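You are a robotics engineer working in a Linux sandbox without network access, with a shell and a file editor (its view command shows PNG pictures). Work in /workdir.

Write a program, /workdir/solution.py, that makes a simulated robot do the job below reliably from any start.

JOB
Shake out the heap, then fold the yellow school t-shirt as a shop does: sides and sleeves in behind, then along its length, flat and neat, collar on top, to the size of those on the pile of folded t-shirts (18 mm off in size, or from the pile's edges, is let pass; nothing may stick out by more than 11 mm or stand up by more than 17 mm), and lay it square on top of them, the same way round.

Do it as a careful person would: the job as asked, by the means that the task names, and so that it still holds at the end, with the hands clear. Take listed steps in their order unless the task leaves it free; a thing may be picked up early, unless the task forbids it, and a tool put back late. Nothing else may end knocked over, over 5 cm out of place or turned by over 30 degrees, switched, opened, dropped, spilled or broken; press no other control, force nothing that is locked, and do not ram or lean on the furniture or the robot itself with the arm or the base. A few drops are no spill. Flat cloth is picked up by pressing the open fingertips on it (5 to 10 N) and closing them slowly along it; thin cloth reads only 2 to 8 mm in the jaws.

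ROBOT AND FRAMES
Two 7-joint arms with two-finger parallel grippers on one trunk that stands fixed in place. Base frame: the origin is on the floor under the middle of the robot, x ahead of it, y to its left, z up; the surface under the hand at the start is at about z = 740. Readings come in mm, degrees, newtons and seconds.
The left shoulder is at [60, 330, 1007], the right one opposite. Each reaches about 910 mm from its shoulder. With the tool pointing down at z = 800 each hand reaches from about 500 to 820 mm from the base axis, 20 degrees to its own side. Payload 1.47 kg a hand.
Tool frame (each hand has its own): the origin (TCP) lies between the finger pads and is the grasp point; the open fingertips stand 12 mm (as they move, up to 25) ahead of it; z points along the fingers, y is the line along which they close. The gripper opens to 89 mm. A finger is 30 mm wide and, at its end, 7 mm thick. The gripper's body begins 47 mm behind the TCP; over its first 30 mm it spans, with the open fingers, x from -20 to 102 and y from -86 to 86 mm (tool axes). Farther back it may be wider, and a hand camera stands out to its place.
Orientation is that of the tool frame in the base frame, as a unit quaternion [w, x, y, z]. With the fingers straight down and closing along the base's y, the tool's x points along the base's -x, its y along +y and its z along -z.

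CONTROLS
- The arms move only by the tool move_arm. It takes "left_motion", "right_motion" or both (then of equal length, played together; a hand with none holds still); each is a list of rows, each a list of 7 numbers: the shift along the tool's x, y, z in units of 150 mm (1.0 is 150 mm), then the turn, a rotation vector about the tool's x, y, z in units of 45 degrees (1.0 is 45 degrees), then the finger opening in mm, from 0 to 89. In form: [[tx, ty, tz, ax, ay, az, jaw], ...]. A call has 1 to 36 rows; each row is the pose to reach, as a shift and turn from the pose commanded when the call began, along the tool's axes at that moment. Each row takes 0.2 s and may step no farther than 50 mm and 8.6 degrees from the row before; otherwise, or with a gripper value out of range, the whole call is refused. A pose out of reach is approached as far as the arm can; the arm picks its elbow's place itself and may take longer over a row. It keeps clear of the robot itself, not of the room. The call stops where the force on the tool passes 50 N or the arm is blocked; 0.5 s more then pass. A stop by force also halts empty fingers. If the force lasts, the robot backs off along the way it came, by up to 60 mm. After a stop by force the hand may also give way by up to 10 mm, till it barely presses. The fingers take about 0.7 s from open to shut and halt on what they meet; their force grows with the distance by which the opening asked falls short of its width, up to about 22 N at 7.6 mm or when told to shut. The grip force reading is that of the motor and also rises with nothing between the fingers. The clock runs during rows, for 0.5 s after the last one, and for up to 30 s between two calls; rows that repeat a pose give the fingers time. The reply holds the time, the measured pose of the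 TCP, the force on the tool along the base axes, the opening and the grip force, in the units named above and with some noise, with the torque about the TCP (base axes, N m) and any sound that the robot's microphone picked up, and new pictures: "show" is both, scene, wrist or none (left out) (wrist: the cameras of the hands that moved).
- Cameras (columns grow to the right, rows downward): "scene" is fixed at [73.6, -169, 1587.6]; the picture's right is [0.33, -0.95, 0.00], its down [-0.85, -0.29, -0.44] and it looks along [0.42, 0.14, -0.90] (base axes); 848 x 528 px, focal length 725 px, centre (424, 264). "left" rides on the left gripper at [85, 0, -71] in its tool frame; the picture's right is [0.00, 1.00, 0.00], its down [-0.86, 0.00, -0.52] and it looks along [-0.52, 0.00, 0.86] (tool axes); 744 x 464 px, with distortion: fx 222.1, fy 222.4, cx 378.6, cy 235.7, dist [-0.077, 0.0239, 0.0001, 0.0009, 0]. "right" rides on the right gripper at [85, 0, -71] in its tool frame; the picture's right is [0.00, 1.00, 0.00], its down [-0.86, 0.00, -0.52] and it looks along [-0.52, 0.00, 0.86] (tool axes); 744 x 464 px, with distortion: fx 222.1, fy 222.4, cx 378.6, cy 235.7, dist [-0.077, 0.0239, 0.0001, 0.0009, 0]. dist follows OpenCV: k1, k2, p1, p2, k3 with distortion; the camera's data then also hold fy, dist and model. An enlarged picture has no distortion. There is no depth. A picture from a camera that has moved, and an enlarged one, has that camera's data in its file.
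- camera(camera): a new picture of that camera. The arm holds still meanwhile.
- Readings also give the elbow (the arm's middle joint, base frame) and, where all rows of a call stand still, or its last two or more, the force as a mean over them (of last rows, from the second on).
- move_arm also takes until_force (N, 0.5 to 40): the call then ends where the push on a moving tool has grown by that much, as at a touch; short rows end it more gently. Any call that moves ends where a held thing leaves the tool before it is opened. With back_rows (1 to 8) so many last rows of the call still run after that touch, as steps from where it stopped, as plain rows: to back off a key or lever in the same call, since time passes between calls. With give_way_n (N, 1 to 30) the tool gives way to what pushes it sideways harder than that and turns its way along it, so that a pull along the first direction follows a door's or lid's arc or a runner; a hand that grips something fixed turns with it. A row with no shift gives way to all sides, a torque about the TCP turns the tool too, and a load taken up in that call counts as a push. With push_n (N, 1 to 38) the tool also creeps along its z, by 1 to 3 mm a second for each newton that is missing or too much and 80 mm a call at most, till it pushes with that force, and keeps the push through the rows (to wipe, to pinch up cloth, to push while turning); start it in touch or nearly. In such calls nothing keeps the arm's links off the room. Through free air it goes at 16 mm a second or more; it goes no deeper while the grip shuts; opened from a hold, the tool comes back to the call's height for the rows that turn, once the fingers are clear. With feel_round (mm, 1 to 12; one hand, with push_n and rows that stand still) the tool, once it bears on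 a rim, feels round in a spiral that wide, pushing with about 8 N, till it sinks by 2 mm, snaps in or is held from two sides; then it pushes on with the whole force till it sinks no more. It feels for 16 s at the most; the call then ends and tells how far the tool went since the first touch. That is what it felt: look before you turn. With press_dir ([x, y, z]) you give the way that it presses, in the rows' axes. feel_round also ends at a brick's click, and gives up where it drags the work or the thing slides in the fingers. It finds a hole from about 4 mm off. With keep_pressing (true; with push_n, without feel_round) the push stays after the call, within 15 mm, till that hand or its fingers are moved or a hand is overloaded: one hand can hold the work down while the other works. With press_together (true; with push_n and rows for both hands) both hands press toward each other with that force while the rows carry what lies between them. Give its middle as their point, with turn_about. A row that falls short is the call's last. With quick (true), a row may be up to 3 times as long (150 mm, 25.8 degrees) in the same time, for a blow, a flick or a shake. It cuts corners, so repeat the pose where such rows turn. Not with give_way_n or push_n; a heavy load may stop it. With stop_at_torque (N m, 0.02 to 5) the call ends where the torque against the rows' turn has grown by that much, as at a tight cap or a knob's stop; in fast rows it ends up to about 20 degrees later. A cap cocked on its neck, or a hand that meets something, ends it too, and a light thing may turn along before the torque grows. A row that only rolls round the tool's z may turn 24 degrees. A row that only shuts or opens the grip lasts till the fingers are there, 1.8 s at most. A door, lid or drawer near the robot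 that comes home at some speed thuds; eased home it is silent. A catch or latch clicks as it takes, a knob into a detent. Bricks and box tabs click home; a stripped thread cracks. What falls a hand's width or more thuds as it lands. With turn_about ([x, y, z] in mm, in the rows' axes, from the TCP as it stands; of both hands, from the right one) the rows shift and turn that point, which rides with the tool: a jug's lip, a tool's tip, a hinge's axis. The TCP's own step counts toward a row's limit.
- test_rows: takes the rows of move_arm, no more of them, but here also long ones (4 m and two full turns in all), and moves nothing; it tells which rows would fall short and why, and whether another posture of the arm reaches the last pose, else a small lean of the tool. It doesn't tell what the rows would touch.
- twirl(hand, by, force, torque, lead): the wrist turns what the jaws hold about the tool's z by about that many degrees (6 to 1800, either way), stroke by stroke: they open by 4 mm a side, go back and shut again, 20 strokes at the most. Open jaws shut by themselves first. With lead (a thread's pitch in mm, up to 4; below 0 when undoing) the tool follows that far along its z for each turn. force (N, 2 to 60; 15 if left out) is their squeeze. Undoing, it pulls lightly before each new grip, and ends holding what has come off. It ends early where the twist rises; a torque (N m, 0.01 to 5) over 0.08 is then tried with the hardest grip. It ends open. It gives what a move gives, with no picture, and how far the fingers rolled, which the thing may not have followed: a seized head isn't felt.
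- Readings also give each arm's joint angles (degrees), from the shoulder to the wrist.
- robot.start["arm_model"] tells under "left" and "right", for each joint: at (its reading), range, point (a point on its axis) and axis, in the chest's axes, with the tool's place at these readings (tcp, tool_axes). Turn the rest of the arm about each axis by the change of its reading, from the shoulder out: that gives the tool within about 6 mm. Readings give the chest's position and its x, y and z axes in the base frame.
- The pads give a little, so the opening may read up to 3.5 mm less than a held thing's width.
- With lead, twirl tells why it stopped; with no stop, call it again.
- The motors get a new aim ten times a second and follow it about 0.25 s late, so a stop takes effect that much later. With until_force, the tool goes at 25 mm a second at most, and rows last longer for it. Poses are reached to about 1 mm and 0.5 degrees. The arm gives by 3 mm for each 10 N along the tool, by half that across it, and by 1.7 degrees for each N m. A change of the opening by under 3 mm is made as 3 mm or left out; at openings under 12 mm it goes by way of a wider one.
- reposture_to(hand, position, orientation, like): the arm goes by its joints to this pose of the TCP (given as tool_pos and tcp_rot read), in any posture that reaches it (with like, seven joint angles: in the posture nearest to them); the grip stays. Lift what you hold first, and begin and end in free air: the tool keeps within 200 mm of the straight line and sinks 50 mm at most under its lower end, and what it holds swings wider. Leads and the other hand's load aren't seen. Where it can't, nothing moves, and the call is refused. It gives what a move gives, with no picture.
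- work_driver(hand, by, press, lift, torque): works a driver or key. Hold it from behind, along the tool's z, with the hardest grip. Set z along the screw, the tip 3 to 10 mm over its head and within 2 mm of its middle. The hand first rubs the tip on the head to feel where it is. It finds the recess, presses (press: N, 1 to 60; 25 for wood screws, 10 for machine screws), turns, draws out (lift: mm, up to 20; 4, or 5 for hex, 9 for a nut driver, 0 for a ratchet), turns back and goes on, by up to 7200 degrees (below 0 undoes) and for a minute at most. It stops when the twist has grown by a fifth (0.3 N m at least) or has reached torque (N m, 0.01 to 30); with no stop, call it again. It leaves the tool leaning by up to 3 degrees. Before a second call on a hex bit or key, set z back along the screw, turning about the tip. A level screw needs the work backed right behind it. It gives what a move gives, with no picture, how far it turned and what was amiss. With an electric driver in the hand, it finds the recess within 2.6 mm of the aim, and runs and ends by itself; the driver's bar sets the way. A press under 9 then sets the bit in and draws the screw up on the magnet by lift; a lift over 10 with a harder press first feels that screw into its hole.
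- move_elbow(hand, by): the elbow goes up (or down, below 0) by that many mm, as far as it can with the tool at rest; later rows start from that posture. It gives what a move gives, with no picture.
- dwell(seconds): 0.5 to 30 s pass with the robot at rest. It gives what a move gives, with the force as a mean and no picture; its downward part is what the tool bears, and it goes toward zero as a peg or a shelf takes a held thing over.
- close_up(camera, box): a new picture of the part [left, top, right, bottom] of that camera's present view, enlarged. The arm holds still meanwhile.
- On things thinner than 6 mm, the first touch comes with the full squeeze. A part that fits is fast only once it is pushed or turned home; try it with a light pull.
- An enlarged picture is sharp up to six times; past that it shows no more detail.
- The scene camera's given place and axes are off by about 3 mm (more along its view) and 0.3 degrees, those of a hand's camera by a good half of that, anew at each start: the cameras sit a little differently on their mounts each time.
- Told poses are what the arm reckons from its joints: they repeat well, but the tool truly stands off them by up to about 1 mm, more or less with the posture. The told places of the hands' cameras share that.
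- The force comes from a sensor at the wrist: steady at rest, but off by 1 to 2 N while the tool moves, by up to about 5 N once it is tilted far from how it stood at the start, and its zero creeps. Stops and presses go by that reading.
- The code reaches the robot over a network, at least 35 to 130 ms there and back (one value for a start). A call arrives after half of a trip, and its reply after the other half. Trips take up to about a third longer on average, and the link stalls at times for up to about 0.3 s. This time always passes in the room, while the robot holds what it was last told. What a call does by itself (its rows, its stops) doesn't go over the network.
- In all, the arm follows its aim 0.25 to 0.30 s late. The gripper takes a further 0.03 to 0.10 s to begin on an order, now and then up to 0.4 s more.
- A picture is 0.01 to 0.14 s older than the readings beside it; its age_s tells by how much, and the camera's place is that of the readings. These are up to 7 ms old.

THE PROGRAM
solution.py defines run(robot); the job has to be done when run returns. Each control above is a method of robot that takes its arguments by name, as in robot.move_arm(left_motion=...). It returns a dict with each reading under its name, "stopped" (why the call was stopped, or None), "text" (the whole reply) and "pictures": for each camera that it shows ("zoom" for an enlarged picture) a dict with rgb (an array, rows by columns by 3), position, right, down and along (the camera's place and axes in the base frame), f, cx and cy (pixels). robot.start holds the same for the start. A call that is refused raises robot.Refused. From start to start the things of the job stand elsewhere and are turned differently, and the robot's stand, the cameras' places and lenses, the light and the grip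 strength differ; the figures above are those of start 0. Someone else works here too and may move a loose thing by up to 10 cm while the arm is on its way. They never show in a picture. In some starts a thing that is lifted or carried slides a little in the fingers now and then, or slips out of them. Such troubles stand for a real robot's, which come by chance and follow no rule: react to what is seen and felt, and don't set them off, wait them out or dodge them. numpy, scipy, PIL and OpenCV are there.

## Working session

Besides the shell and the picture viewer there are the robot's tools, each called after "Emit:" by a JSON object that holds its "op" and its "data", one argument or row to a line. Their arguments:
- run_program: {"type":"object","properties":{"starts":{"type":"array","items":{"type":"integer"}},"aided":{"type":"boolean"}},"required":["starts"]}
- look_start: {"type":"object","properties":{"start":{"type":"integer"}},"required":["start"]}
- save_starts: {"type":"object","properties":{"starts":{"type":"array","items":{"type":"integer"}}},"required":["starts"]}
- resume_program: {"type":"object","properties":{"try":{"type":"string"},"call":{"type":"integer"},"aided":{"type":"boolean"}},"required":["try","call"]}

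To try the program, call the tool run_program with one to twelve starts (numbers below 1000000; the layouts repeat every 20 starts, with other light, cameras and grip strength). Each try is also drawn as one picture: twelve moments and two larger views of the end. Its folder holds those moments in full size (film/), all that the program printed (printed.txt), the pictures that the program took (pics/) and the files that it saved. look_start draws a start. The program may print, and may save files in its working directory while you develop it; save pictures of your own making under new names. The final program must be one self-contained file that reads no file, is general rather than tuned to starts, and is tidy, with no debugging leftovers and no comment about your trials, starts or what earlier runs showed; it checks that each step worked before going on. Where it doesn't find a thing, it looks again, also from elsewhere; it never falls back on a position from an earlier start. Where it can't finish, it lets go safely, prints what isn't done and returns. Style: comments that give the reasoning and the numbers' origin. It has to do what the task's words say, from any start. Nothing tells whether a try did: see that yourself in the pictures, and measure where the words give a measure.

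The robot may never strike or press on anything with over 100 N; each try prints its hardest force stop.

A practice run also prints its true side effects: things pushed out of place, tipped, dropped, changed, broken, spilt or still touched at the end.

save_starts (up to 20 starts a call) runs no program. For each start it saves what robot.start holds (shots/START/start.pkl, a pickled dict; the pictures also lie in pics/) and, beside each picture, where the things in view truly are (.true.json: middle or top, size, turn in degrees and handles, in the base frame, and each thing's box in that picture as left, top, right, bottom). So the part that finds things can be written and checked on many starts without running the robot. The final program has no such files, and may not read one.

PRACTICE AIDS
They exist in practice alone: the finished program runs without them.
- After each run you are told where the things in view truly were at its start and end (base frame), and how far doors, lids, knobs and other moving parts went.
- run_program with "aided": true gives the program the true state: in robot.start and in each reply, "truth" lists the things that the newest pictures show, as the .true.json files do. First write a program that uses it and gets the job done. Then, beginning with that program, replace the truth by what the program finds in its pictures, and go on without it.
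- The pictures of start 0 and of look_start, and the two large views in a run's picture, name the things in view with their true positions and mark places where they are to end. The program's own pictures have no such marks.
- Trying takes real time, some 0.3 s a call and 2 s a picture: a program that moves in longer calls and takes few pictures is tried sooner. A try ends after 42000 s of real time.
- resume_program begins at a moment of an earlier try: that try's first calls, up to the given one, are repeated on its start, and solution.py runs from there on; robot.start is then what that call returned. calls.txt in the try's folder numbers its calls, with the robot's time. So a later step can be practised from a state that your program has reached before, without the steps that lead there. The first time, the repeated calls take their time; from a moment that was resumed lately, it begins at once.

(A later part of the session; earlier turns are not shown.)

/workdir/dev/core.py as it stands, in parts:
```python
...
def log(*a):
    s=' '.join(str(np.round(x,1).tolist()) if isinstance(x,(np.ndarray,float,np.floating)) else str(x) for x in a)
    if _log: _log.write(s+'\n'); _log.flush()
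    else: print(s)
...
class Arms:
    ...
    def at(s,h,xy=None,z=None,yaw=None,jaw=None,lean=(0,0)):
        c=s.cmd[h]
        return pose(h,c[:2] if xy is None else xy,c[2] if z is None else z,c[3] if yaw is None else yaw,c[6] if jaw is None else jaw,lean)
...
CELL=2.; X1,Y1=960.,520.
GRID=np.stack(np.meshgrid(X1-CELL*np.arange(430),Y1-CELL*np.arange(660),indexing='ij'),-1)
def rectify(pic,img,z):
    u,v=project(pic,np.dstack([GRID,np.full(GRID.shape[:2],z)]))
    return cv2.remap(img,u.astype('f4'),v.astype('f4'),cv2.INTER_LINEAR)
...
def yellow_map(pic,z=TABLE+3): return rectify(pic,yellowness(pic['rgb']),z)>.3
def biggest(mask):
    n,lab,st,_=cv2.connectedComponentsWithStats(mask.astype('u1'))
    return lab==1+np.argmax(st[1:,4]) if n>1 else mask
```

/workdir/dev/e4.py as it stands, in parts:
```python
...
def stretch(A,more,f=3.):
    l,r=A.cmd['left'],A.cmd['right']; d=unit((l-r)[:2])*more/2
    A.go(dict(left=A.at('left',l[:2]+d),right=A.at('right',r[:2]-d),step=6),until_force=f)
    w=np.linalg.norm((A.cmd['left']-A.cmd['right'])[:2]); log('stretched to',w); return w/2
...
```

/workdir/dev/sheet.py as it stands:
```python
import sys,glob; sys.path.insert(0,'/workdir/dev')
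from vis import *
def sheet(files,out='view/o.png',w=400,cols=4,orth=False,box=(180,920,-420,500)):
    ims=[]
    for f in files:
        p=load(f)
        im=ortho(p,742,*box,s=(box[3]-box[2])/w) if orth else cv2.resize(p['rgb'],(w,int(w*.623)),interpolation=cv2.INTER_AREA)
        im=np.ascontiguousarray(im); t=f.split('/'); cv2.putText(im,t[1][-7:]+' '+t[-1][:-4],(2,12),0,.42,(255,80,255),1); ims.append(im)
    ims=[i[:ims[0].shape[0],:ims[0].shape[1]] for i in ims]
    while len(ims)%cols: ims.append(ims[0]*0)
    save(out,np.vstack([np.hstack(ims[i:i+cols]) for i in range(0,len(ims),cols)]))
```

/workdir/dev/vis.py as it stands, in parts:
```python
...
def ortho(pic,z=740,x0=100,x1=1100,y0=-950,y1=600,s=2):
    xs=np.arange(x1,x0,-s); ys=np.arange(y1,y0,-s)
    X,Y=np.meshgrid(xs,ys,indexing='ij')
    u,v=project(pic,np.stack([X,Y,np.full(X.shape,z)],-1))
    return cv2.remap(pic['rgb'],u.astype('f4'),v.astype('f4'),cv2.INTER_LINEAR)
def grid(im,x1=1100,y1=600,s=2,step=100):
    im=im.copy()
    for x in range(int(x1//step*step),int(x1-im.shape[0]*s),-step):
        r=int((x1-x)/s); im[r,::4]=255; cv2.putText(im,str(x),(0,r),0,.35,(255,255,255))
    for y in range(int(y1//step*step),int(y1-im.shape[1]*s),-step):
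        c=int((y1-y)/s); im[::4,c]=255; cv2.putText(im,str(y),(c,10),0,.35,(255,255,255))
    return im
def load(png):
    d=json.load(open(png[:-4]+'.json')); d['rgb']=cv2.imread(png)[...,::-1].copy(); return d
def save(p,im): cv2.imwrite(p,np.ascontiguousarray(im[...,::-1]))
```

Emit:
{"op": "run_program", "data": {
  "starts": [0,1,2,3,4,5,6,7,8,13,17,22],
  "aided": true
}}

```text
start 0: the program ran to its end; ended at 67 s after 40 calls; force stops 0; side effects: none; picture: runs/005_start0/film.png
truly, at the start (base frame, mm): yellow school t-shirt middle [419.0, -60.0, 775.0], its own corners (two of the hem, then the upper outer ends) [[338.0, -55.0, 742.0], [414.0, -37.0, 741.0], [436.0, -158.0, 741.0], [358.0, 13.0, 743.0]], the middle of its top edge [510.0, -113.0, 741.0], 17% lying open; folded blue t-shirt middle [505.0, -482.0, 771.0], turned -57.0 degrees; folded green t-shirt middle [513.0, -484.0, 750.0], turned -60.0 degrees
truly, at the end (base frame, mm): yellow school t-shirt middle [330.0, 29.0, 752.0], its own corners (two of the hem, then the upper outer ends) [[277.0, 311.0, 745.0], [437.0, 52.0, 771.0], [322.0, -165.0, 759.0], [501.0, 116.0, 741.0]], the middle of its top edge [296.0, 21.0, 742.0], 37% lying open; folded blue t-shirt middle [505.0, -482.0, 771.0], turned -57.0 degrees; folded green t-shirt middle [513.0, -484.0, 750.0], turned -60.0 degrees
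truly, parts that move: brown parcel carton left bottom flap turns from 90 (shut) to 0 (open) degrees: 0 at the start, 0 to 0 on the way, 0 at the end; brown parcel carton front bottom flap turns from 90 (shut) to 0 (open) degrees: 0 at the start, 0 to 0 on the way, 0 at the end; brown parcel carton left wall turns from 90 (shut) to 0 (open) degrees: 2 at the start, 2 to 2 on the way, 2 at the end; brown parcel carton front top flap turns from 90 (shut) to 0 (open) degrees: 0 at the start, 0 to 0 on the way, 0 at the end; brown parcel carton left top flap turns from 90 (shut) to 0 (open) degrees: 0 at the start, 0 to 0 on the way, 0 at the end

start 1: the program ran to its end; ended at 66 s after 40 calls; force stops 0; side effects: none; picture: runs/005_start1/film.png
truly, at the start (base frame, mm): yellow school t-shirt middle [420.0, -82.0, 777.0], its own corners (two of the hem, then the upper outer ends) [[432.0, -150.0, 742.0], [402.0, -105.0, 742.0], [410.0, 28.0, 741.0], [483.0, -96.0, 745.0]], the middle of its top edge [427.0, -48.0, 798.0], 16% lying open; folded blue t-shirt middle [400.0, -466.0, 771.0], turned -71.0 degrees; folded green t-shirt middle [407.0, -469.0, 750.0], turned -73.0 degrees
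truly, at the end (base frame, mm): yellow school t-shirt middle [453.0, 64.0, 745.0], its own corners (two of the hem, then the upper outer ends) [[289.0, 277.0, 748.0], [513.0, 309.0, 742.0], [737.0, 18.0, 741.0], [291.0, -74.0, 755.0]], the middle of its top edge [502.0, -142.0, 742.0], 84% lying open; folded blue t-shirt middle [400.0, -466.0, 771.0], turned -71.0 degrees; folded green t-shirt middle [407.0, -469.0, 750.0], turned -73.0 degrees
truly, parts that move: brown parcel carton left bottom flap turns from 90 (shut) to 0 (open) degrees: 0 at the start, 0 to 0 on the way, 0 at the end; brown parcel carton front bottom flap turns from 90 (shut) to 0 (open) degrees: 0 at the start, 0 to 0 on the way, 0 at the end; brown parcel carton left wall turns from 90 (shut) to 0 (open) degrees: 2 at the start, 2 to 2 on the way, 2 at the end; brown parcel carton front top flap turns from 90 (shut) to 0 (open) degrees: 0 at the start, 0 to 0 on the way, 0 at the end; brown parcel carton left top flap turns from 90 (shut) to 0 (open) degrees: 0 at the start, 0 to 0 on the way, 0 at the end

start 2: the program ran to its end; ended at 69 s after 40 calls; force stops 0; side effects: none; picture: runs/005_start2/film.png
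truly, at the start (base frame, mm): yellow school t-shirt middle [400.0, -58.0, 777.0], its own corners (two of the hem, then the upper outer ends) [[388.0, 10.0, 742.0], [418.0, -35.0, 742.0], [410.0, -168.0, 741.0], [337.0, -44.0, 745.0]], the middle of its top edge [393.0, -92.0, 798.0], 16% lying open; folded blue t-shirt middle [401.0, -440.0, 771.0], turned -95.0 degrees; folded green t-shirt middle [406.0, -446.0, 750.0], turned -98.0 degrees
truly, at the end (base frame, mm): yellow school t-shirt middle [365.0, 66.0, 747.0], its own corners (two of the hem, then the upper outer ends) [[611.0, 205.0, 747.0], [528.0, -113.0, 742.0], [293.0, -165.0, 742.0], [274.0, 337.0, 754.0]], the middle of its top edge [359.0, 87.0, 746.0], 67% lying open; folded blue t-shirt middle [401.0, -440.0, 771.0], turned -95.0 degrees; folded green t-shirt middle [406.0, -446.0, 750.0], turned -98.0 degrees
truly, parts that move: brown parcel carton left bottom flap turns from 90 (shut) to 0 (open) degrees: 0 at the start, 0 to 0 on the way, 0 at the end; brown parcel carton front bottom flap turns from 90 (shut) to 0 (open) degrees: 0 at the start, 0 to 0 on the way, 0 at the end; brown parcel carton left wall turns from 90 (shut) to 0 (open) degrees: 2 at the start, 2 to 2 on the way, 2 at the end; brown parcel carton front top flap turns from 90 (shut) to 0 (open) degrees: 0 at the start, 0 to 0 on the way, 0 at the end; brown parcel carton left top flap turns from 90 (shut) to 0 (open) degrees: 0 at the start, 0 to 0 on the way, 0 at the end

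start 3: the program ran to its end; ended at 72 s after 40 calls; force stops 0; side effects: none; picture: runs/005_start3/film.png
truly, at the start (base frame, mm): yellow school t-shirt middle [401.0, -80.0, 775.0], its own corners (two of the hem, then the upper outer ends) [[482.0, -85.0, 742.0], [406.0, -103.0, 741.0], [384.0, 18.0, 741.0], [462.0, -153.0, 743.0]], the middle of its top edge [310.0, -27.0, 741.0], 17% lying open; folded blue t-shirt middle [472.0, -432.0, 771.0], turned -87.0 degrees
truly, at the end (base frame, mm): yellow school t-shirt middle [440.0, 77.0, 745.0], its own corners (two of the hem, then the upper outer ends) [[301.0, -111.0, 751.0], [529.0, -170.0, 750.0], [716.0, 101.0, 747.0], [242.0, 271.0, 749.0]], the middle of its top edge [492.0, 270.0, 742.0], 84% lying open; folded blue t-shirt middle [472.0, -432.0, 771.0], turned -87.0 degrees; folded green t-shirt middle [478.0, -437.0, 750.0], turned -89.0 degrees
truly, parts that move: brown parcel carton left bottom flap turns from 90 (shut) to 0 (open) degrees: 0 at the start, 0 to 0 on the way, 0 at the end; brown parcel carton front bottom flap turns from 90 (shut) to 0 (open) degrees: 0 at the start, 0 to 0 on the way, 0 at the end; brown parcel carton left wall turns from 90 (shut) to 0 (open) degrees: 2 at the start, 2 to 2 on the way, 2 at the end; brown parcel carton front top flap turns from 90 (shut) to 0 (open) degrees: 0 at the start, 0 to 0 on the way, 0 at the end; brown parcel carton left top flap turns from 90 (shut) to 0 (open) degrees: 0 at the start, 0 to 0 on the way, 0 at the end

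start 4: the program ran to its end; ended at 77 s after 40 calls; force stops 0; side effects: none; picture: runs/005_start4/film.png
truly, at the start (base frame, mm): yellow school t-shirt middle [401.0, -80.0, 775.0], its own corners (two of the hem, then the upper outer ends) [[482.0, -85.0, 742.0], [406.0, -103.0, 741.0], [384.0, 18.0, 741.0], [462.0, -153.0, 743.0]], the middle of its top edge [310.0, -27.0, 741.0], 17% lying open; folded blue t-shirt middle [375.0, -449.0, 771.0], turned -75.0 degrees; folded green t-shirt middle [382.0, -452.0, 750.0], turned -78.0 degrees
truly, at the end (base frame, mm): yellow school t-shirt middle [383.0, 88.0, 745.0], its own corners (two of the hem, then the upper outer ends) [[370.0, 351.0, 742.0], [412.0, 189.0, 754.0], [293.0, -161.0, 758.0], [639.0, 152.0, 741.0]], the middle of its top edge [485.0, -89.0, 742.0], 71% lying open; folded blue t-shirt middle [375.0, -449.0, 771.0], turned -75.0 degrees; folded green t-shirt middle [382.0, -452.0, 750.0], turned -78.0 degrees
truly, parts that move: brown parcel carton left bottom flap turns from 90 (shut) to 0 (open) degrees: 0 at the start, 0 to 0 on the way, 0 at the end; brown parcel carton front bottom flap turns from 90 (shut) to 0 (open) degrees: 0 at the start, 0 to 0 on the way, 0 at the end; brown parcel carton left wall turns from 90 (shut) to 0 (open) degrees: 2 at the start, 2 to 2 on the way, 2 at the end; brown parcel carton front top flap turns from 90 (shut) to 0 (open) degrees: 0 at the start, 0 to 0 on the way, 0 at the end; brown parcel carton left top flap turns from 90 (shut) to 0 (open) degrees: 0 at the start, 0 to 0 on the way, 0 at the end

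start 5: the program ran to its end; ended at 67 s after 40 calls; force stops 0; side effects: none; picture: runs/005_start5/film.png
truly, at the start (base frame, mm): yellow school t-shirt middle [420.0, -82.0, 777.0], its own corners (two of the hem, then the upper outer ends) [[432.0, -150.0, 742.0], [402.0, -105.0, 742.0], [410.0, 28.0, 741.0], [483.0, -96.0, 745.0]], the middle of its top edge [427.0, -48.0, 798.0], 16% lying open; folded blue t-shirt middle [394.0, -408.0, 771.0], turned -78.0 degrees; folded green t-shirt middle [401.0, -412.0, 750.0], turned -81.0 degrees
truly, at the end (base frame, mm): yellow school t-shirt middle [442.0, 80.0, 747.0], its own corners (two of the hem, then the upper outer ends) [[302.0, 289.0, 742.0], [448.0, 285.0, 742.0], [713.0, 73.0, 742.0], [291.0, -37.0, 760.0]], the middle of its top edge [507.0, -114.0, 743.0], 75% lying open; folded blue t-shirt middle [394.0, -408.0, 771.0], turned -78.0 degrees; folded green t-shirt middle [401.0, -412.0, 750.0], turned -81.0 degrees
truly, parts that move: brown parcel carton left bottom flap turns from 90 (shut) to 0 (open) degrees: 0 at the start, 0 to 0 on the way, 0 at the end; brown parcel carton front bottom flap turns from 90 (shut) to 0 (open) degrees: 0 at the start, 0 to 0 on the way, 0 at the end; brown parcel carton left wall turns from 90 (shut) to 0 (open) degrees: 2 at the start, 2 to 2 on the way, 2 at the end; brown parcel carton front top flap turns from 90 (shut) to 0 (open) degrees: 0 at the start, 0 to 0 on the way, 0 at the end; brown parcel carton left top flap turns from 90 (shut) to 0 (open) degrees: 0 at the start, 0 to 0 on the way, 0 at the end

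start 6: the program ran to its end; ended at 68 s after 40 calls; force stops 0; side effects: none; picture: runs/005_start6/film.png
truly, at the start (base frame, mm): yellow school t-shirt middle [419.0, -60.0, 775.0], its own corners (two of the hem, then the upper outer ends) [[338.0, -55.0, 742.0], [414.0, -37.0, 741.0], [436.0, -158.0, 741.0], [358.0, 13.0, 743.0]], the middle of its top edge [510.0, -113.0, 741.0], 17% lying open; folded blue t-shirt middle [515.0, -426.0, 771.0], turned -62.0 degrees; folded green t-shirt middle [523.0, -427.0, 750.0], turned -64.0 degrees
truly, at the end (base frame, mm): yellow school t-shirt middle [393.0, 27.0, 755.0], its own corners (two of the hem, then the upper outer ends) [[525.0, -22.0, 742.0], [317.0, -30.0, 741.0], [314.0, 158.0, 753.0], [593.0, 14.0, 741.0]], the middle of its top edge [477.0, 142.0, 742.0], 36% lying open; folded blue t-shirt middle [515.0, -426.0, 771.0], turned -62.0 degrees; folded green t-shirt middle [523.0, -427.0, 750.0], turned -64.0 degrees
truly, parts that move: brown parcel carton left bottom flap turns from 90 (shut) to 0 (open) degrees: 0 at the start, 0 to 0 on the way, 0 at the end; brown parcel carton front bottom flap turns from 90 (shut) to 0 (open) degrees: 0 at the start, 0 to 0 on the way, 0 at the end; brown parcel carton left wall turns from 90 (shut) to 0 (open) degrees: 2 at the start, 2 to 2 on the way, 2 at the end

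start 7: the program ran to its end; ended at 69 s after 40 calls; force stops 0; side effects: none; picture: runs/005_start7/film.png
truly, at the start (base frame, mm): yellow school t-shirt middle [420.0, -82.0, 777.0], its own corners (two of the hem, then the upper outer ends) [[432.0, -150.0, 742.0], [402.0, -105.0, 742.0], [410.0, 28.0, 741.0], [483.0, -96.0, 745.0]], the middle of its top edge [427.0, -48.0, 798.0], 16% lying open; folded blue t-shirt middle [515.0, -463.0, 771.0], turned -82.0 degrees; folded green t-shirt middle [522.0, -468.0, 750.0], turned -85.0 degrees
truly, at the end (base frame, mm): yellow school t-shirt middle [360.0, 45.0, 754.0], its own corners (two of the hem, then the upper outer ends) [[183.0, 202.0, 752.0], [212.0, 166.0, 751.0], [492.0, 124.0, 741.0], [291.0, -100.0, 755.0]], the middle of its top edge [499.0, -73.0, 741.0], 43% lying open; folded blue t-shirt middle [515.0, -463.0, 771.0], turned -82.0 degrees; folded green t-shirt middle [522.0, -468.0, 750.0], turned -85.0 degrees
truly, parts that move: brown parcel carton left bottom flap turns from 90 (shut) to 0 (open) degrees: 0 at the start, 0 to 0 on the way, 0 at the end; brown parcel carton front bottom flap turns from 90 (shut) to 0 (open) degrees: 0 at the start, 0 to 0 on the way, 0 at the end; brown parcel carton left wall turns from 90 (shut) to 0 (open) degrees: 2 at the start, 2 to 2 on the way, 2 at the end; brown parcel carton front top flap turns from 90 (shut) to 0 (open) degrees: 0 at the start, 0 to 0 on the way, 0 at the end; brown parcel carton left top flap turns from 90 (shut) to 0 (open) degrees: 0 at the start, 0 to 0 on the way, 0 at the end

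start 8: the program ran to its end; ended at 74 s after 40 calls; force stops 0; side effects: none; picture: runs/005_start8/film.png
truly, at the start (base frame, mm): yellow school t-shirt middle [400.0, -58.0, 777.0], its own corners (two of the hem, then the upper outer ends) [[388.0, 10.0, 742.0], [418.0, -35.0, 742.0], [410.0, -168.0, 741.0], [337.0, -44.0, 745.0]], the middle of its top edge [393.0, -92.0, 798.0], 16% lying open; folded blue t-shirt middle [455.0, -431.0, 771.0], turned -69.0 degrees; folded green t-shirt middle [463.0, -434.0, 750.0], turned -72.0 degrees
truly, at the end (base frame, mm): yellow school t-shirt middle [376.0, 99.0, 747.0], its own corners (two of the hem, then the upper outer ends) [[625.0, 240.0, 746.0], [564.0, -105.0, 746.0], [294.0, -139.0, 745.0], [345.0, 303.0, 751.0]], the middle of its top edge [347.0, 132.0, 748.0], 69% lying open; folded blue t-shirt middle [455.0, -431.0, 771.0], turned -69.0 degrees; folded green t-shirt middle [463.0, -434.0, 750.0], turned -72.0 degrees
truly, parts that move: brown parcel carton left bottom flap turns from 90 (shut) to 0 (open) degrees: 0 at the start, 0 to 0 on the way, 0 at the end; brown parcel carton front bottom flap turns from 90 (shut) to 0 (open) degrees: 0 at the start, 0 to 0 on the way, 0 at the end; brown parcel carton left wall turns from 90 (shut) to 0 (open) degrees: 2 at the start, 2 to 2 on the way, 2 at the end; brown parcel carton front top flap turns from 90 (shut) to 0 (open) degrees: 0 at the start, 0 to 0 on the way, 0 at the end; brown parcel carton left top flap turns from 90 (shut) to 0 (open) degrees: 0 at the start, 0 to 0 on the way, 0 at the end

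start 13: the program ran to its end; ended at 75 s after 40 calls; force stops 0; side effects: none; picture: runs/005_start13/film.png
truly, at the start (base frame, mm): yellow school t-shirt middle [401.0, -80.0, 775.0], its own corners (two of the hem, then the upper outer ends) [[482.0, -85.0, 742.0], [406.0, -103.0, 741.0], [384.0, 18.0, 741.0], [462.0, -153.0, 743.0]], the middle of its top edge [310.0, -27.0, 741.0], 17% lying open; folded blue t-shirt middle [423.0, -424.0, 771.0], turned -58.0 degrees; folded green t-shirt middle [431.0, -425.0, 750.0], turned -61.0 degrees
truly, at the end (base frame, mm): yellow school t-shirt middle [375.0, 103.0, 746.0], its own corners (two of the hem, then the upper outer ends) [[597.0, 268.0, 742.0], [604.0, -87.0, 745.0], [271.0, -147.0, 748.0], [266.0, 355.0, 749.0]], the middle of its top edge [353.0, 109.0, 746.0], 71% lying open; folded blue t-shirt middle [423.0, -424.0, 771.0], turned -58.0 degrees; folded green t-shirt middle [431.0, -425.0, 750.0], turned -61.0 degrees
truly, parts that move: brown parcel carton left bottom flap turns from 90 (shut) to 0 (open) degrees: 0 at the start, 0 to 0 on the way, 0 at the end; brown parcel carton front bottom flap turns from 90 (shut) to 0 (open) degrees: 0 at the start, 0 to 0 on the way, 0 at the end; brown parcel carton left wall turns from 90 (shut) to 0 (open) degrees: 2 at the start, 2 to 2 on the way, 2 at the end; brown parcel carton front top flap turns from 90 (shut) to 0 (open) degrees: 0 at the start, 0 to 0 on the way, 0 at the end; brown parcel carton left top flap turns from 90 (shut) to 0 (open) degrees: 0 at the start, 0 to 0 on the way, 0 at the end

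start 17: the program ran to its end; ended at 72 s after 40 calls; force stops 0; side effects: none; picture: runs/005_start17/film.png
truly, at the start (base frame, mm): yellow school t-shirt middle [419.0, -60.0, 775.0], its own corners (two of the hem, then the upper outer ends) [[338.0, -55.0, 742.0], [414.0, -37.0, 741.0], [436.0, -158.0, 741.0], [358.0, 13.0, 743.0]], the middle of its top edge [510.0, -113.0, 741.0], 17% lying open; folded blue t-shirt middle [485.0, -431.0, 771.0], turned -83.0 degrees; folded green t-shirt middle [492.0, -436.0, 750.0], turned -85.0 degrees
truly, at the end (base frame, mm): yellow school t-shirt middle [422.0, 83.0, 747.0], its own corners (two of the hem, then the upper outer ends) [[277.0, -144.0, 760.0], [584.0, -144.0, 743.0], [672.0, 165.0, 742.0], [325.0, 156.0, 765.0]], the middle of its top edge [400.0, 105.0, 742.0], 66% lying open; folded blue t-shirt middle [485.0, -431.0, 771.0], turned -83.0 degrees; folded green t-shirt middle [492.0, -436.0, 750.0], turned -85.0 degrees
truly, parts that move: brown parcel carton left bottom flap turns from 90 (shut) to 0 (open) degrees: 0 at the start, 0 to 0 on the way, 0 at the end; brown parcel carton front bottom flap turns from 90 (shut) to 0 (open) degrees: 0 at the start, 0 to 0 on the way, 0 at the end; brown parcel carton left wall turns from 90 (shut) to 0 (open) degrees: 2 at the start, 2 to 2 on the way, 2 at the end; brown parcel carton front top flap turns from 90 (shut) to 0 (open) degrees: 0 at the start, 0 to 0 on the way, 0 at the end; brown parcel carton left top flap turns from 90 (shut) to 0 (open) degrees: 0 at the start, 0 to 0 on the way, 0 at the end

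start 22: the program ran to its end; ended at 66 s after 40 calls; force stops 0; side effects: none; picture: runs/005_start22/film.png
truly, at the start (base frame, mm): yellow school t-shirt middle [400.0, -58.0, 777.0], its own corners (two of the hem, then the upper outer ends) [[388.0, 10.0, 742.0], [418.0, -35.0, 742.0], [410.0, -168.0, 741.0], [337.0, -44.0, 745.0]], the middle of its top edge [393.0, -92.0, 798.0], 16% lying open; folded blue t-shirt middle [401.0, -440.0, 771.0], turned -95.0 degrees; folded green t-shirt middle [406.0, -446.0, 750.0], turned -98.0 degrees
truly, at the end (base frame, mm): yellow school t-shirt middle [365.0, 80.0, 747.0], its own corners (two of the hem, then the upper outer ends) [[627.0, 209.0, 742.0], [519.0, -109.0, 742.0], [279.0, -156.0, 744.0], [275.0, 349.0, 755.0]], the middle of its top edge [349.0, 101.0, 747.0], 70% lying open; folded blue t-shirt middle [401.0, -440.0, 771.0], turned -95.0 degrees; folded green t-shirt middle [406.0, -446.0, 750.0], turned -98.0 degrees
truly, parts that move: brown parcel carton left bottom flap turns from 90 (shut) to 0 (open) degrees: 0 at the start, 0 to 0 on the way, 0 at the end; brown parcel carton front bottom flap turns from 90 (shut) to 0 (open) degrees: 0 at the start, 0 to 0 on the way, 0 at the end; brown parcel carton left wall turns from 90 (shut) to 0 (open) degrees: 2 at the start, 2 to 2 on the way, 2 at the end; brown parcel carton front top flap turns from 90 (shut) to 0 (open) degrees: 0 at the start, 0 to 0 on the way, 0 at the end; brown parcel carton left top flap turns from 90 (shut) to 0 (open) degrees: 0 at the start, 0 to 0 on the way, 0 at the end
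```

```bash
cd /workdir; cat >> dev/sheet.py <<'EOF'
import re,os
def snaps(run):
    out={}
    for l in open(run+'/log.txt'):
        m=re.match(r'SNAP (.*) n (\d+) own (.*) neck (.*) open (.*) top',l)
        if m: out[m[1]]=dict(n=int(m[2]),own=eval(m[3]),neck=eval(m[4]),open=m[5])
    return out
def fused(files,w=380,box=(180,860,-300,440),pts=None,label=''):
    s=(box[3]-box[2])/w; ims=[ortho(load(f),744,*box,s=s) for f in files]
    sc=[cv2.blur((np.minimum(i[...,0],i[...,1]).astype('f4')-i[...,2]>40).astype('f4'),(1,1))+.1*(i.max(2)>60) for i in ims]
    tot=[(x>.5).sum() for x in sc]; im=ims[int(np.argmax(tot))].copy()
    for k,p in enumerate(pts or []):
        c=(int((box[3]-p[1])/s),int((box[1]-p[0])/s)); cv2.circle(im,c,2,(255,0,0),-1); cv2.putText(im,'0123n'[k],(c[0]+3,c[1]),0,.45,(255,0,0),1)
    cv2.putText(im,label,(2,12),0,.45,(255,255,255),1); return im
def tile(ims,cols,out='view/o.png'):
    h=max(i.shape[0] for i in ims); w=max(i.shape[1] for i in ims)
    ims=[np.pad(i,((0,h-i.shape[0]),(0,w-i.shape[1]),(0,0))) for i in ims]
    while len(ims)%cols: ims.append(ims[0]*0)
    save(out,np.vstack([np.hstack(ims[i:i+cols]) for i in range(0,len(ims),cols)]))
def runs(n): return sorted(glob.glob(f'runs/{n:03d}_start*'),key=lambda r:int(re.search(r'start(\d+)',r)[1]))
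EOF
ls runs/005_start1/pics | grep png | tr '\n' ' '; python3 -c "
import sys; sys.path.insert(0,'dev')
from sheet import *
A=[];B=[]
for r in runs(5):
    S=snaps(r); z=sorted(glob.glob(r+'/pics/*zoom.png')); L=open(r+'/log.txt').read()
    print(r[-7:],[round(float(x)) for x in re.findall(r'stretched to (\S+)',L)],re.findall(r'held (.*?})',L),'hang',[np.round(np.array(S[k]['own'])[:,2]-1380).astype(int).tolist() for k in ('hang','hang shaken') if S[k]['own']], 'left tool' in L or 'left the tool' in L, round(sum(map(float,re.findall(r'real (\d+)',L)))))
    A.append(fused(z[:1],pts=S['diagview']['own']+[S['diagview']['neck']],label=r[-7:]))
    B.append(fused(z[1:],pts=S['flat']['own']+[S['flat']['neck']],label=r[-7:]))
tile(A,4,'view/a.png'); tile(B,4,'view/b.png')"
```

```text
000_left.png 000_right.png 000_scene.png 005_scene.png 006_left.png 007_right.png 011_right.png 014_right.png 016_scene.png 017_left.png 018_right.png 023_left.png 026_scene.png 027_left.png 028_right.png 030_scene.png 031_left.png 032_right.png 033_zoom.png 039_left.png 040_right.png 043_left.png 045_scene.png 046_left.png 047_right.png 048_zoom.png 049_zoom.png _start0 [494, 519] ["{'left': 3, 'right': 2}"] hang [[-370, -542, -482, -12], [-368, -538, -493, -11]] False 3347
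_start1 [576, 418] ["{'left': 0, 'right': 2}"] hang [[-23, -149, -510, -371], [-22, -156, -517, -371]] False 3119
_start2 [549, 496] ["{'left': 0, 'right': 2}"] hang [[-8, -259, -512, -310], [-8, -262, -513, -320]] False 3444
_start3 [516, 412] ["{'left': 3, 'right': 2}"] hang [[-365, -552, -512, -9], [-365, -548, -513, -10]] False 3254
_start4 [533, 480] ["{'left': 3, 'right': 2}"] hang [[-364, -548, -516, -17], [-364, -546, -515, -17]] False 3610
_start5 [524, 422] ["{'left': 0, 'right': 2}"] hang [[-23, -113, -506, -379], [-23, -127, -510, -381]] False 3139
_start6 [467, 212] ["{'left': 3, 'right': 1}"] hang [[-371, -541, -492, -11], [-370, -539, -493, -11]] False 3451
_start7 [496, 365] ["{'left': 0, 'right': 2}"] hang [[-10, -8, -381, -363], [-10, -9, -390, -369]] False 3692
_start8 [583, 463] ["{'left': 0, 'right': 2}"] hang [[-14, -285, -489, -273], [-14, -283, -491, -272]] False 3543
start13 [588, 541] ["{'left': 3, 'right': 1}"] hang [[-378, -531, -511, -11], [-378, -546, -513, -11]] False 3581
start17 [523, 423] ["{'left': 3, 'right': 2}"] hang [[-369, -543, -494, -12], [-370, -541, -494, -11]] False 3219
start22 [565, 504] ["{'left': 0, 'right': 2}"] hang [[-22, -271, -506, -298], [-22, -271, -510, -298]] False 3314
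```

View /workdir/view/a.png

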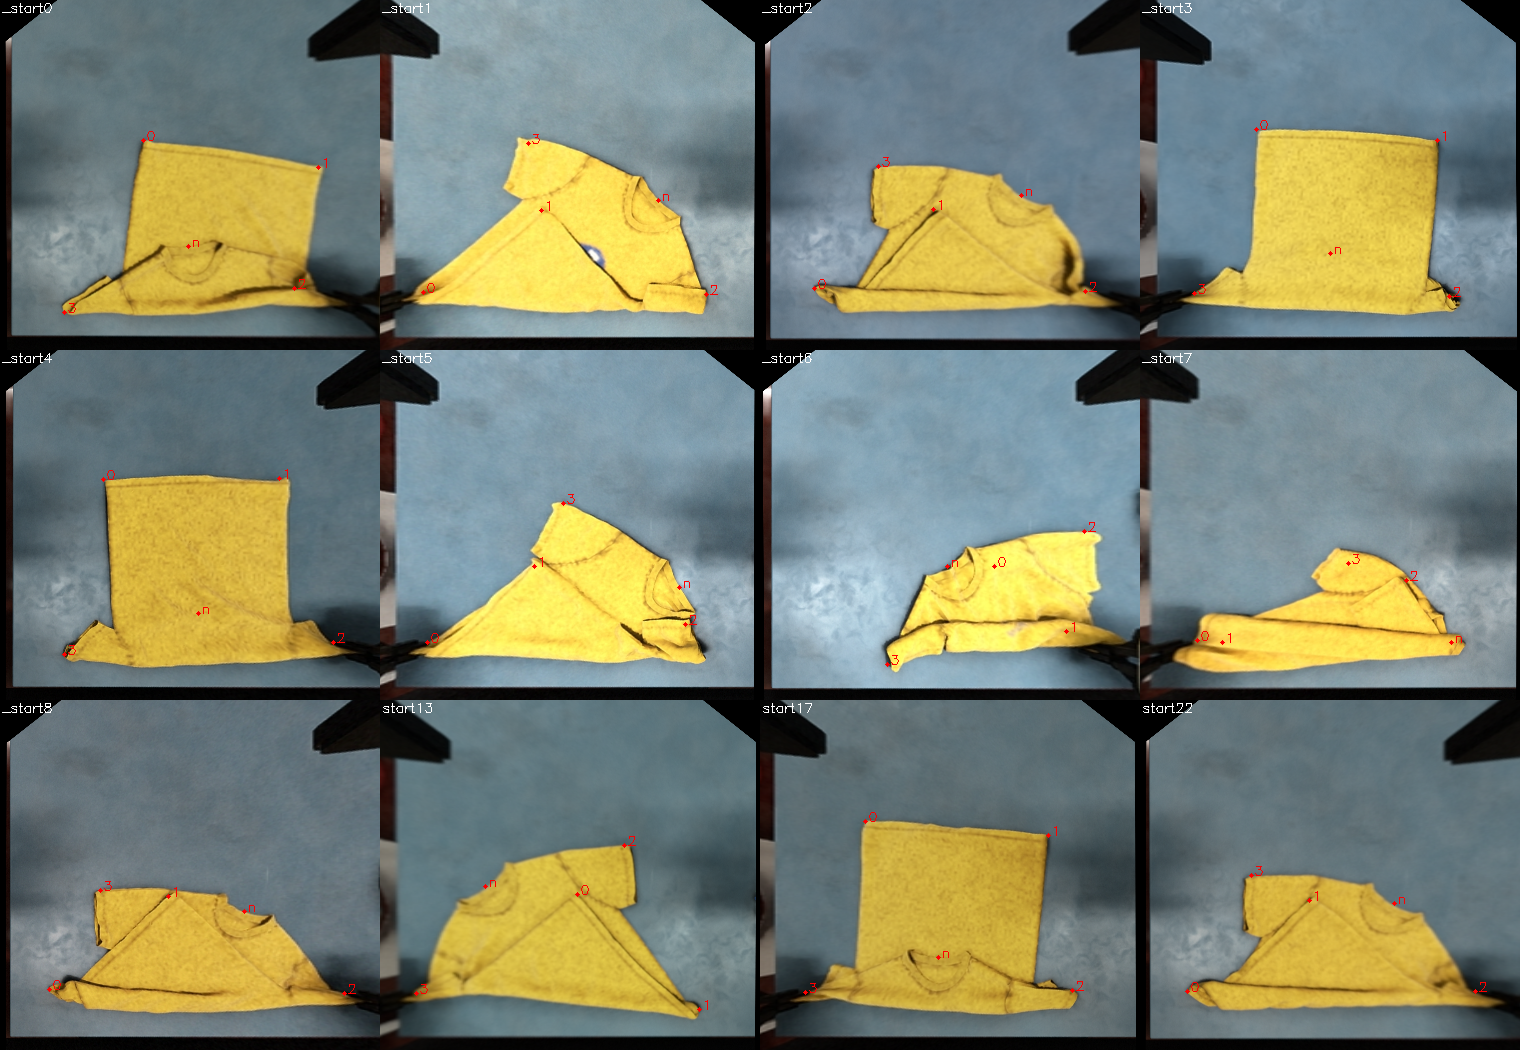

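View /workdir/view/b.png

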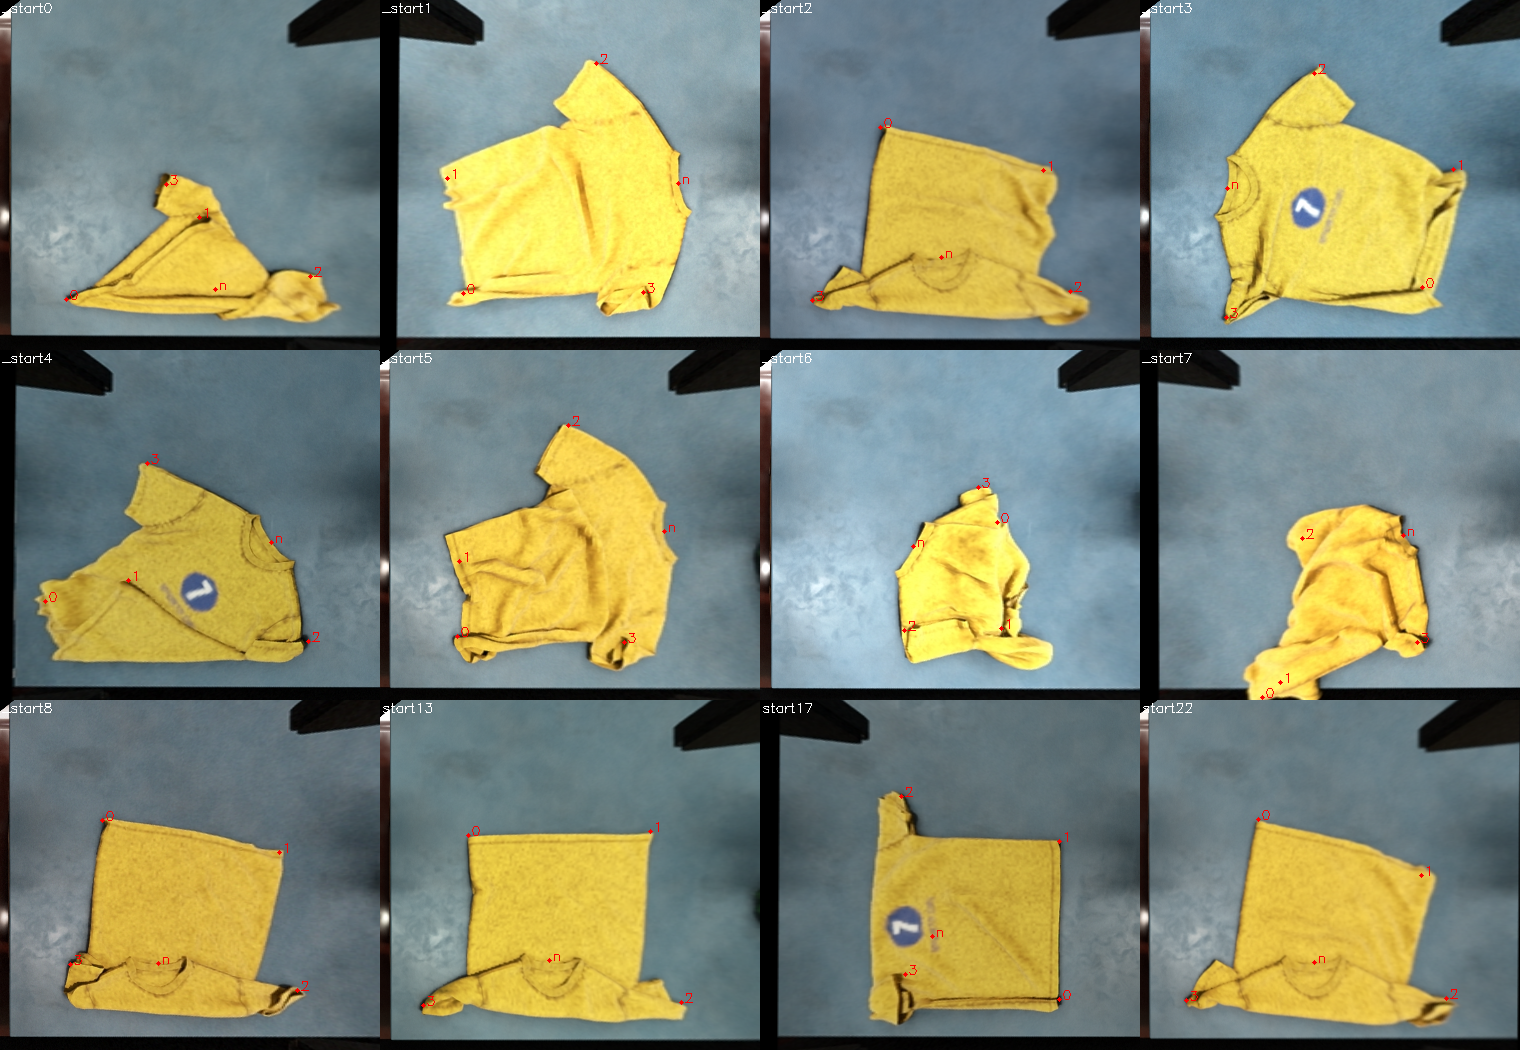

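```bash
cd /workdir
grep -h 'SNAP flat n' runs/005*/log.txt | awk '{printf "%s/%s ", $(NF-2),$NF}'; echo; grep -hE '#.*(stopped|reach)' runs/005*/log.txt | sed 's/.*gap [0-9]*//; s/row [0-9]*//g' | cut -c1-110 | sort | uniq -c; grep '#' runs/005_start13/log.txt | cut -c1-50 | tr '\n' ';'; python3 -c "
import sys; sys.path.insert(0,'dev')
from sheet import *
def o(r,k,box):
    z=sorted(glob.glob(f'runs/005_start{r}/pics/*zoom.png'))[k]
    im=ortho(load(z),743,*box,s=.8); return grid(im,box[1],box[3],.8,50)
tile([o(3,2,(200,750,-250,350)),o(13,0,(200,750,-250,350))],2)"
```

```text
0.4/781.0 0.8/765.0 0.7/770.0 0.7/782.0 0.7/768.0 0.7/770.0 0.8/770.0 0.7/774.0 0.8/774.0 0.4/800.0 0.4/790.0 0.7/771.0 
     13  stopped in  (left hand): the force on the tool changed by as much as was asked; the commanded pose now lies o
     11  stopped in  (right hand): the force on the tool changed by as much as was asked; the commanded pose now lies 
  #1 rows 17q t 6.0 dt 6.0 real 274 gap 173 ;  #2 rows 26q t 13.7 dt 7.7 real 488 gap 196 ;  #6 rows 11q t 22.4 dt 8.7 real 339 gap 226 ;  #7 rows 9q t 25.7 dt 3.3 real 120 gap 268 ;  #9 rows 7q t 28.8 dt 3.1 real 179 gap 321 ;  #11 rows 12q t 32.9 dt 4.1 real 276 gap 257 ;  #15 rows 11q t 38.3 dt 5.4 real 351 gap 332 ;  #16 rows 5q t 40.8 dt 2.5 real 121 gap 346 ;  #17 rows 22 t 43.7 dt 2.9 real 124 gap 391 stopp;  #19 rows 14q t 47.2 dt 3.5 real 145 gap 444 ;  #23 rows 5q t 50.5 dt 3.3 real 130 gap 447 ;  #28 rows 12q t 59.5 dt 9.0 real 428 gap 350 ;  #29 rows 9q t 63.2 dt 3.7 real 175 gap 328 ;  #30 rows 20 t 66.0 dt 2.8 real 136 gap 355 stopp;  #33 rows 22q t 72.2 dt 6.2 real 247 gap 408 ;  #35 rows 5q t 74.5 dt 2.3 real 48 gap 417 ;
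```

View /workdir/view/o.png

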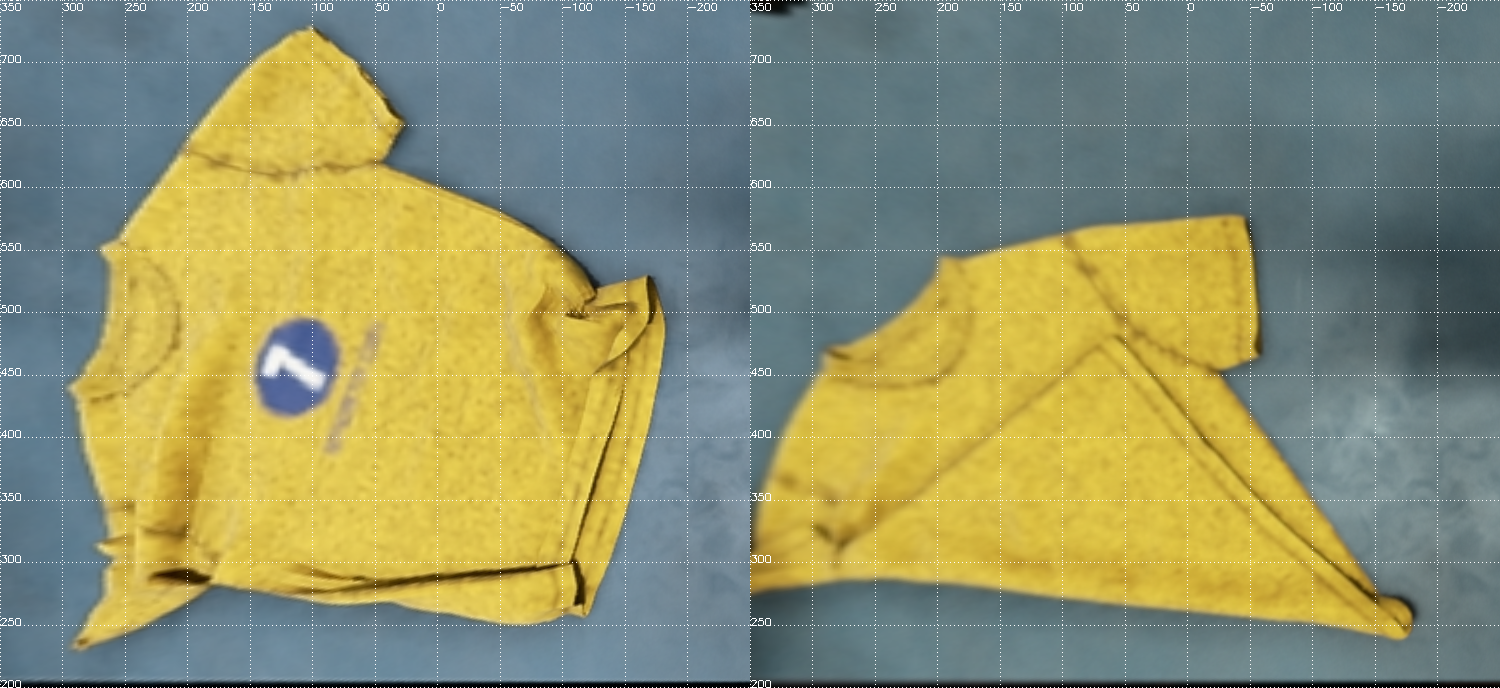

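```bash
cd /workdir; for r in runs/005*; do python3 - $r <<'EOF'
import sys,re
L=open(sys.argv[1]+'/log.txt').read().split('\n'); o=[]
for i,l in enumerate(L):
    m=re.match(r'  #(6|15|28) rows (\d+)q t \S+ dt (\S+)',l)
    if m: q=eval(re.search(r'\[.*?\]',L[i+1])[0]); o.append(f"{m[2]}r {m[3]}s xy {q[0]:.0f},{q[1]:.0f} yaw {q[3]:.0f} op {re.search(r'open (\S+)',L[i+1])[1]}")
print(' | '.join(o))
EOF
done
cat > dev/shape.py <<'EOF'

# Outline of the flat shirt, one half, as (down from the collar's tips, out from the middle line).
HALF=np.array([(12,0),(9,35),(0,59),(11,70),(47,150),(122,269),(218,211),(208,179),(466,176),(468,0)],float)
OUTLINE=np.vstack([HALF,HALF[-2:0:-1]*[1,-1]])
def resample(poly,step):
    P=np.vstack([poly,poly[:1]]); s=np.r_[0,np.cumsum(np.linalg.norm(np.diff(P,axis=0),axis=1))]
    t=np.arange(0,s[-1],step); return np.stack([np.interp(t,s,P[:,k]) for k in (0,1)],1)
def normals(P,k=2):
    d=np.roll(P,-k,0)-np.roll(P,k,0); n=np.stack([d[:,1],-d[:,0]],1); n/=np.linalg.norm(n,axis=1)[:,None]+1e-9
    return n*np.sign(np.sum(P[:,0]*np.roll(P[:,1],-1)-P[:,1]*np.roll(P[:,0],-1)))
def cells(P): return (np.array([X1,Y1])-P)/CELL
def outline_of(mask):
    cs,_=cv2.findContours(mask.astype('u1'),cv2.RETR_EXTERNAL,cv2.CHAIN_APPROX_NONE)
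    c=max(cs,key=cv2.contourArea)[:,0,::-1]
    P=resample(np.array([X1,Y1])-c*CELL,3.); return P+normals(P,3)*CELL/2
def fill(poly):
    m=np.zeros(GRID.shape[:2],'u1'); cv2.fillPoly(m,[np.round(cells(poly)[:,::-1]*16).astype('i4')],1,shift=4); return m>0
def turn2(a): c,s=np.cos(a),np.sin(a); return np.array([[c,-s],[s,c]])
EDGE=resample(OUTLINE,6.); EDGE_N=normals(EDGE,1)
from scipy.spatial import cKDTree
class Fit:
    def __init__(s,rim,tree,a,t):
        P,N=rim
        for reach in (25,18,12,9,7,7):
            E=EDGE@turn2(a).T+t; EN=EDGE_N@turn2(a).T
            d,i=tree.query(np.hstack([E,25*EN])); ok=d<reach+6
            if ok.sum()<10: break
            c=E[ok].mean(0); n=N[i[ok]]; e=E[ok]-c
            J=np.c_[n,(e[:,0]*n[:,1]-e[:,1]*n[:,0])/150]; r=np.sum((P[i[ok]]-E[ok])*n,1)
            x=np.linalg.solve(J.T@J+.5*np.eye(3),J.T@r); da=x[2]/150
            t=turn2(da)@(t-c)+c+x[:2]; a+=da
        s.a,s.t=a,t
        d,i=tree.query(np.hstack([s.place(EDGE),25*EDGE_N@turn2(a).T])); s.d=d
        s.match=np.exp(-(d/9)**2); s.score=6*s.match.sum()
    def place(s,p): return np.asarray(p,float)@turn2(s.a).T+s.t
    def local(s,p): return (np.asarray(p,float)-s.t)@turn2(s.a)
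    def shown(s,p,r=50):
        return float(np.mean(s.d[np.linalg.norm(EDGE-p,axis=1)<r]<14))
def fits(mask,keep=14):
    P=outline_of(mask); N=normals(P,3); tree=cKDTree(np.hstack([P,25*N])); cand=[]
    Ps,Ns=P[::3],N[::3]
    for a in np.radians(np.arange(0,360,5)):
        E=EDGE[::2]@turn2(a).T; i,j=np.nonzero(EDGE_N[::2]@turn2(a).T@Ns.T>.97)
        T=Ps[j]-E[i]; k=((T+600)//8).astype(int)
        H=np.zeros((300,300),'f4'); np.add.at(H,tuple(np.clip(k,0,299).T),1); H=cv2.GaussianBlur(H,(5,5),.9)
        b=np.unravel_index(np.argmax(H),H.shape); cand.append((H[b],a,np.array(b)*8.-596))
    cand.sort(key=lambda c:-c[0]); out=[Fit((P,N),tree,a,t) for _,a,t in cand[:keep]]
    for f in out:
        m=fill(f.place(OUTLINE)); f.outside=(mask&~m).sum()*CELL**2; f.cover=(mask&m).sum()/m.sum()
    return sorted(out,key=lambda f:-(f.score-f.outside/100))
EOF
cat > dev/t_fit.py <<'EOF'
import sys; sys.path.insert(0,'dev')
from sheet import *
exec(open('dev/core.py').read()); exec(open('dev/shape.py').read())
ims=[]
for r in runs(5):
    S=snaps(r); z=sorted(glob.glob(r+'/pics/*zoom.png'))
    for tag,fs in (('diagview',z[:1]),('flat',z[1:])):
        pics=[load(f) for f in fs]; m=fill(outline_of(biggest(np.any([yellow_map(p) for p in pics],0))))
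        t0=time.time(); F=fits(m); f=F[0]; dt=time.time()-t0
        im=np.max([rectify(p,p['rgb'],743) for p in pics],0).copy()
        for q,mm in zip(cells(f.place(EDGE)),f.d<14): cv2.circle(im,(int(q[1]),int(q[0])),1,(255,0,0) if mm else (0,0,255),-1)
        im=np.ascontiguousarray(im[70:400,50:400]); 
        cv2.putText(im,f"{r[-2:]} s{f.score:.0f} o{f.outside/100:.0f} c{f.cover:.2f} h{f.shown((466,176)):.1f},{f.shown((466,-176)):.1f} s{f.shown((40,130)):.1f},{f.shown((40,-130)):.1f}",(0,12),0,.45,(255,255,255)); ims.append(cv2.resize(im,None,fx=.76,fy=.76,interpolation=cv2.INTER_AREA))
print(dt); tile(ims,6)
EOF
python3 dev/t_fit.py
```

```text
11r 4.8s xy 372,32 yaw 280 op 4.1 | 11r 5.4s xy 481,101 yaw -249 op 4.8 | 11r 4.5s xy 573,149 yaw 208 op 3.7
11r 5.7s xy 390,-21 yaw 240 op 5.0 | 11r 4.7s xy 449,40 yaw -262 op 4.0 | 14r 5.2s xy 578,157 yaw -145 op 4.3
11r 8.7s xy 526,-39 yaw 239 op 5.0 | 11r 5.4s xy 448,48 yaw -268 op 3.3 | 12r 9.0s xy 564,-24 yaw -197 op 5.0
11r 8.2s xy 396,22 yaw 276 op 4.5 | 11r 5.9s xy 514,83 yaw -240 op 3.8 | 14r 5.2s xy 612,220 yaw -146 op 3.5
12r 8.7s xy 554,-53 yaw 240 op 4.0 | 11r 5.1s xy 469,65 yaw -250 op 4.8 | 12r 5.9s xy 521,183 yaw 190 op 4.0
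12r 4.0s xy 547,-65 yaw 255 op 4.1 | 11r 4.6s xy 431,51 yaw -250 op 4.3 | 12r 9.3s xy 503,193 yaw 184 op 6.0
11r 8.9s xy 474,-37 yaw 254 op 5.2 | 11r 5.3s xy 379,79 yaw -289 op 6.5 | 13r 5.9s xy 594,176 yaw -164 op 4.3
11r 8.7s xy 506,-46 yaw 246 op 5.2 | 11r 8.7s xy 385,63 yaw -290 op 5.2 | 13r 5.7s xy 601,89 yaw 182 op 3.6
11r 8.7s xy 384,-0 yaw 247 op 6.5 | 11r 4.5s xy 396,77 yaw -289 op 6.0 | 14r 5.0s xy 549,92 yaw -149 op 3.6
11r 5.0s xy 388,35 yaw 286 op 4.1 | 16r 6.3s xy 337,94 yaw -116 op 4.8 | 13r 6.1s xy 489,-145 yaw 182 op 3.7
11r 5.1s xy 401,-25 yaw 238 op 7.7 | 11r 4.4s xy 446,96 yaw -259 op 6.0 | 14r 9.8s xy 458,53 yaw -161 op 5.3
12r 5.9s xy 540,-70 yaw 246 op 3.6 | 11r 8.1s xy 450,34 yaw -246 op 4.8 | 13r 8.6s xy 479,158 yaw 180 op 4.0
0.10861372947692871
```

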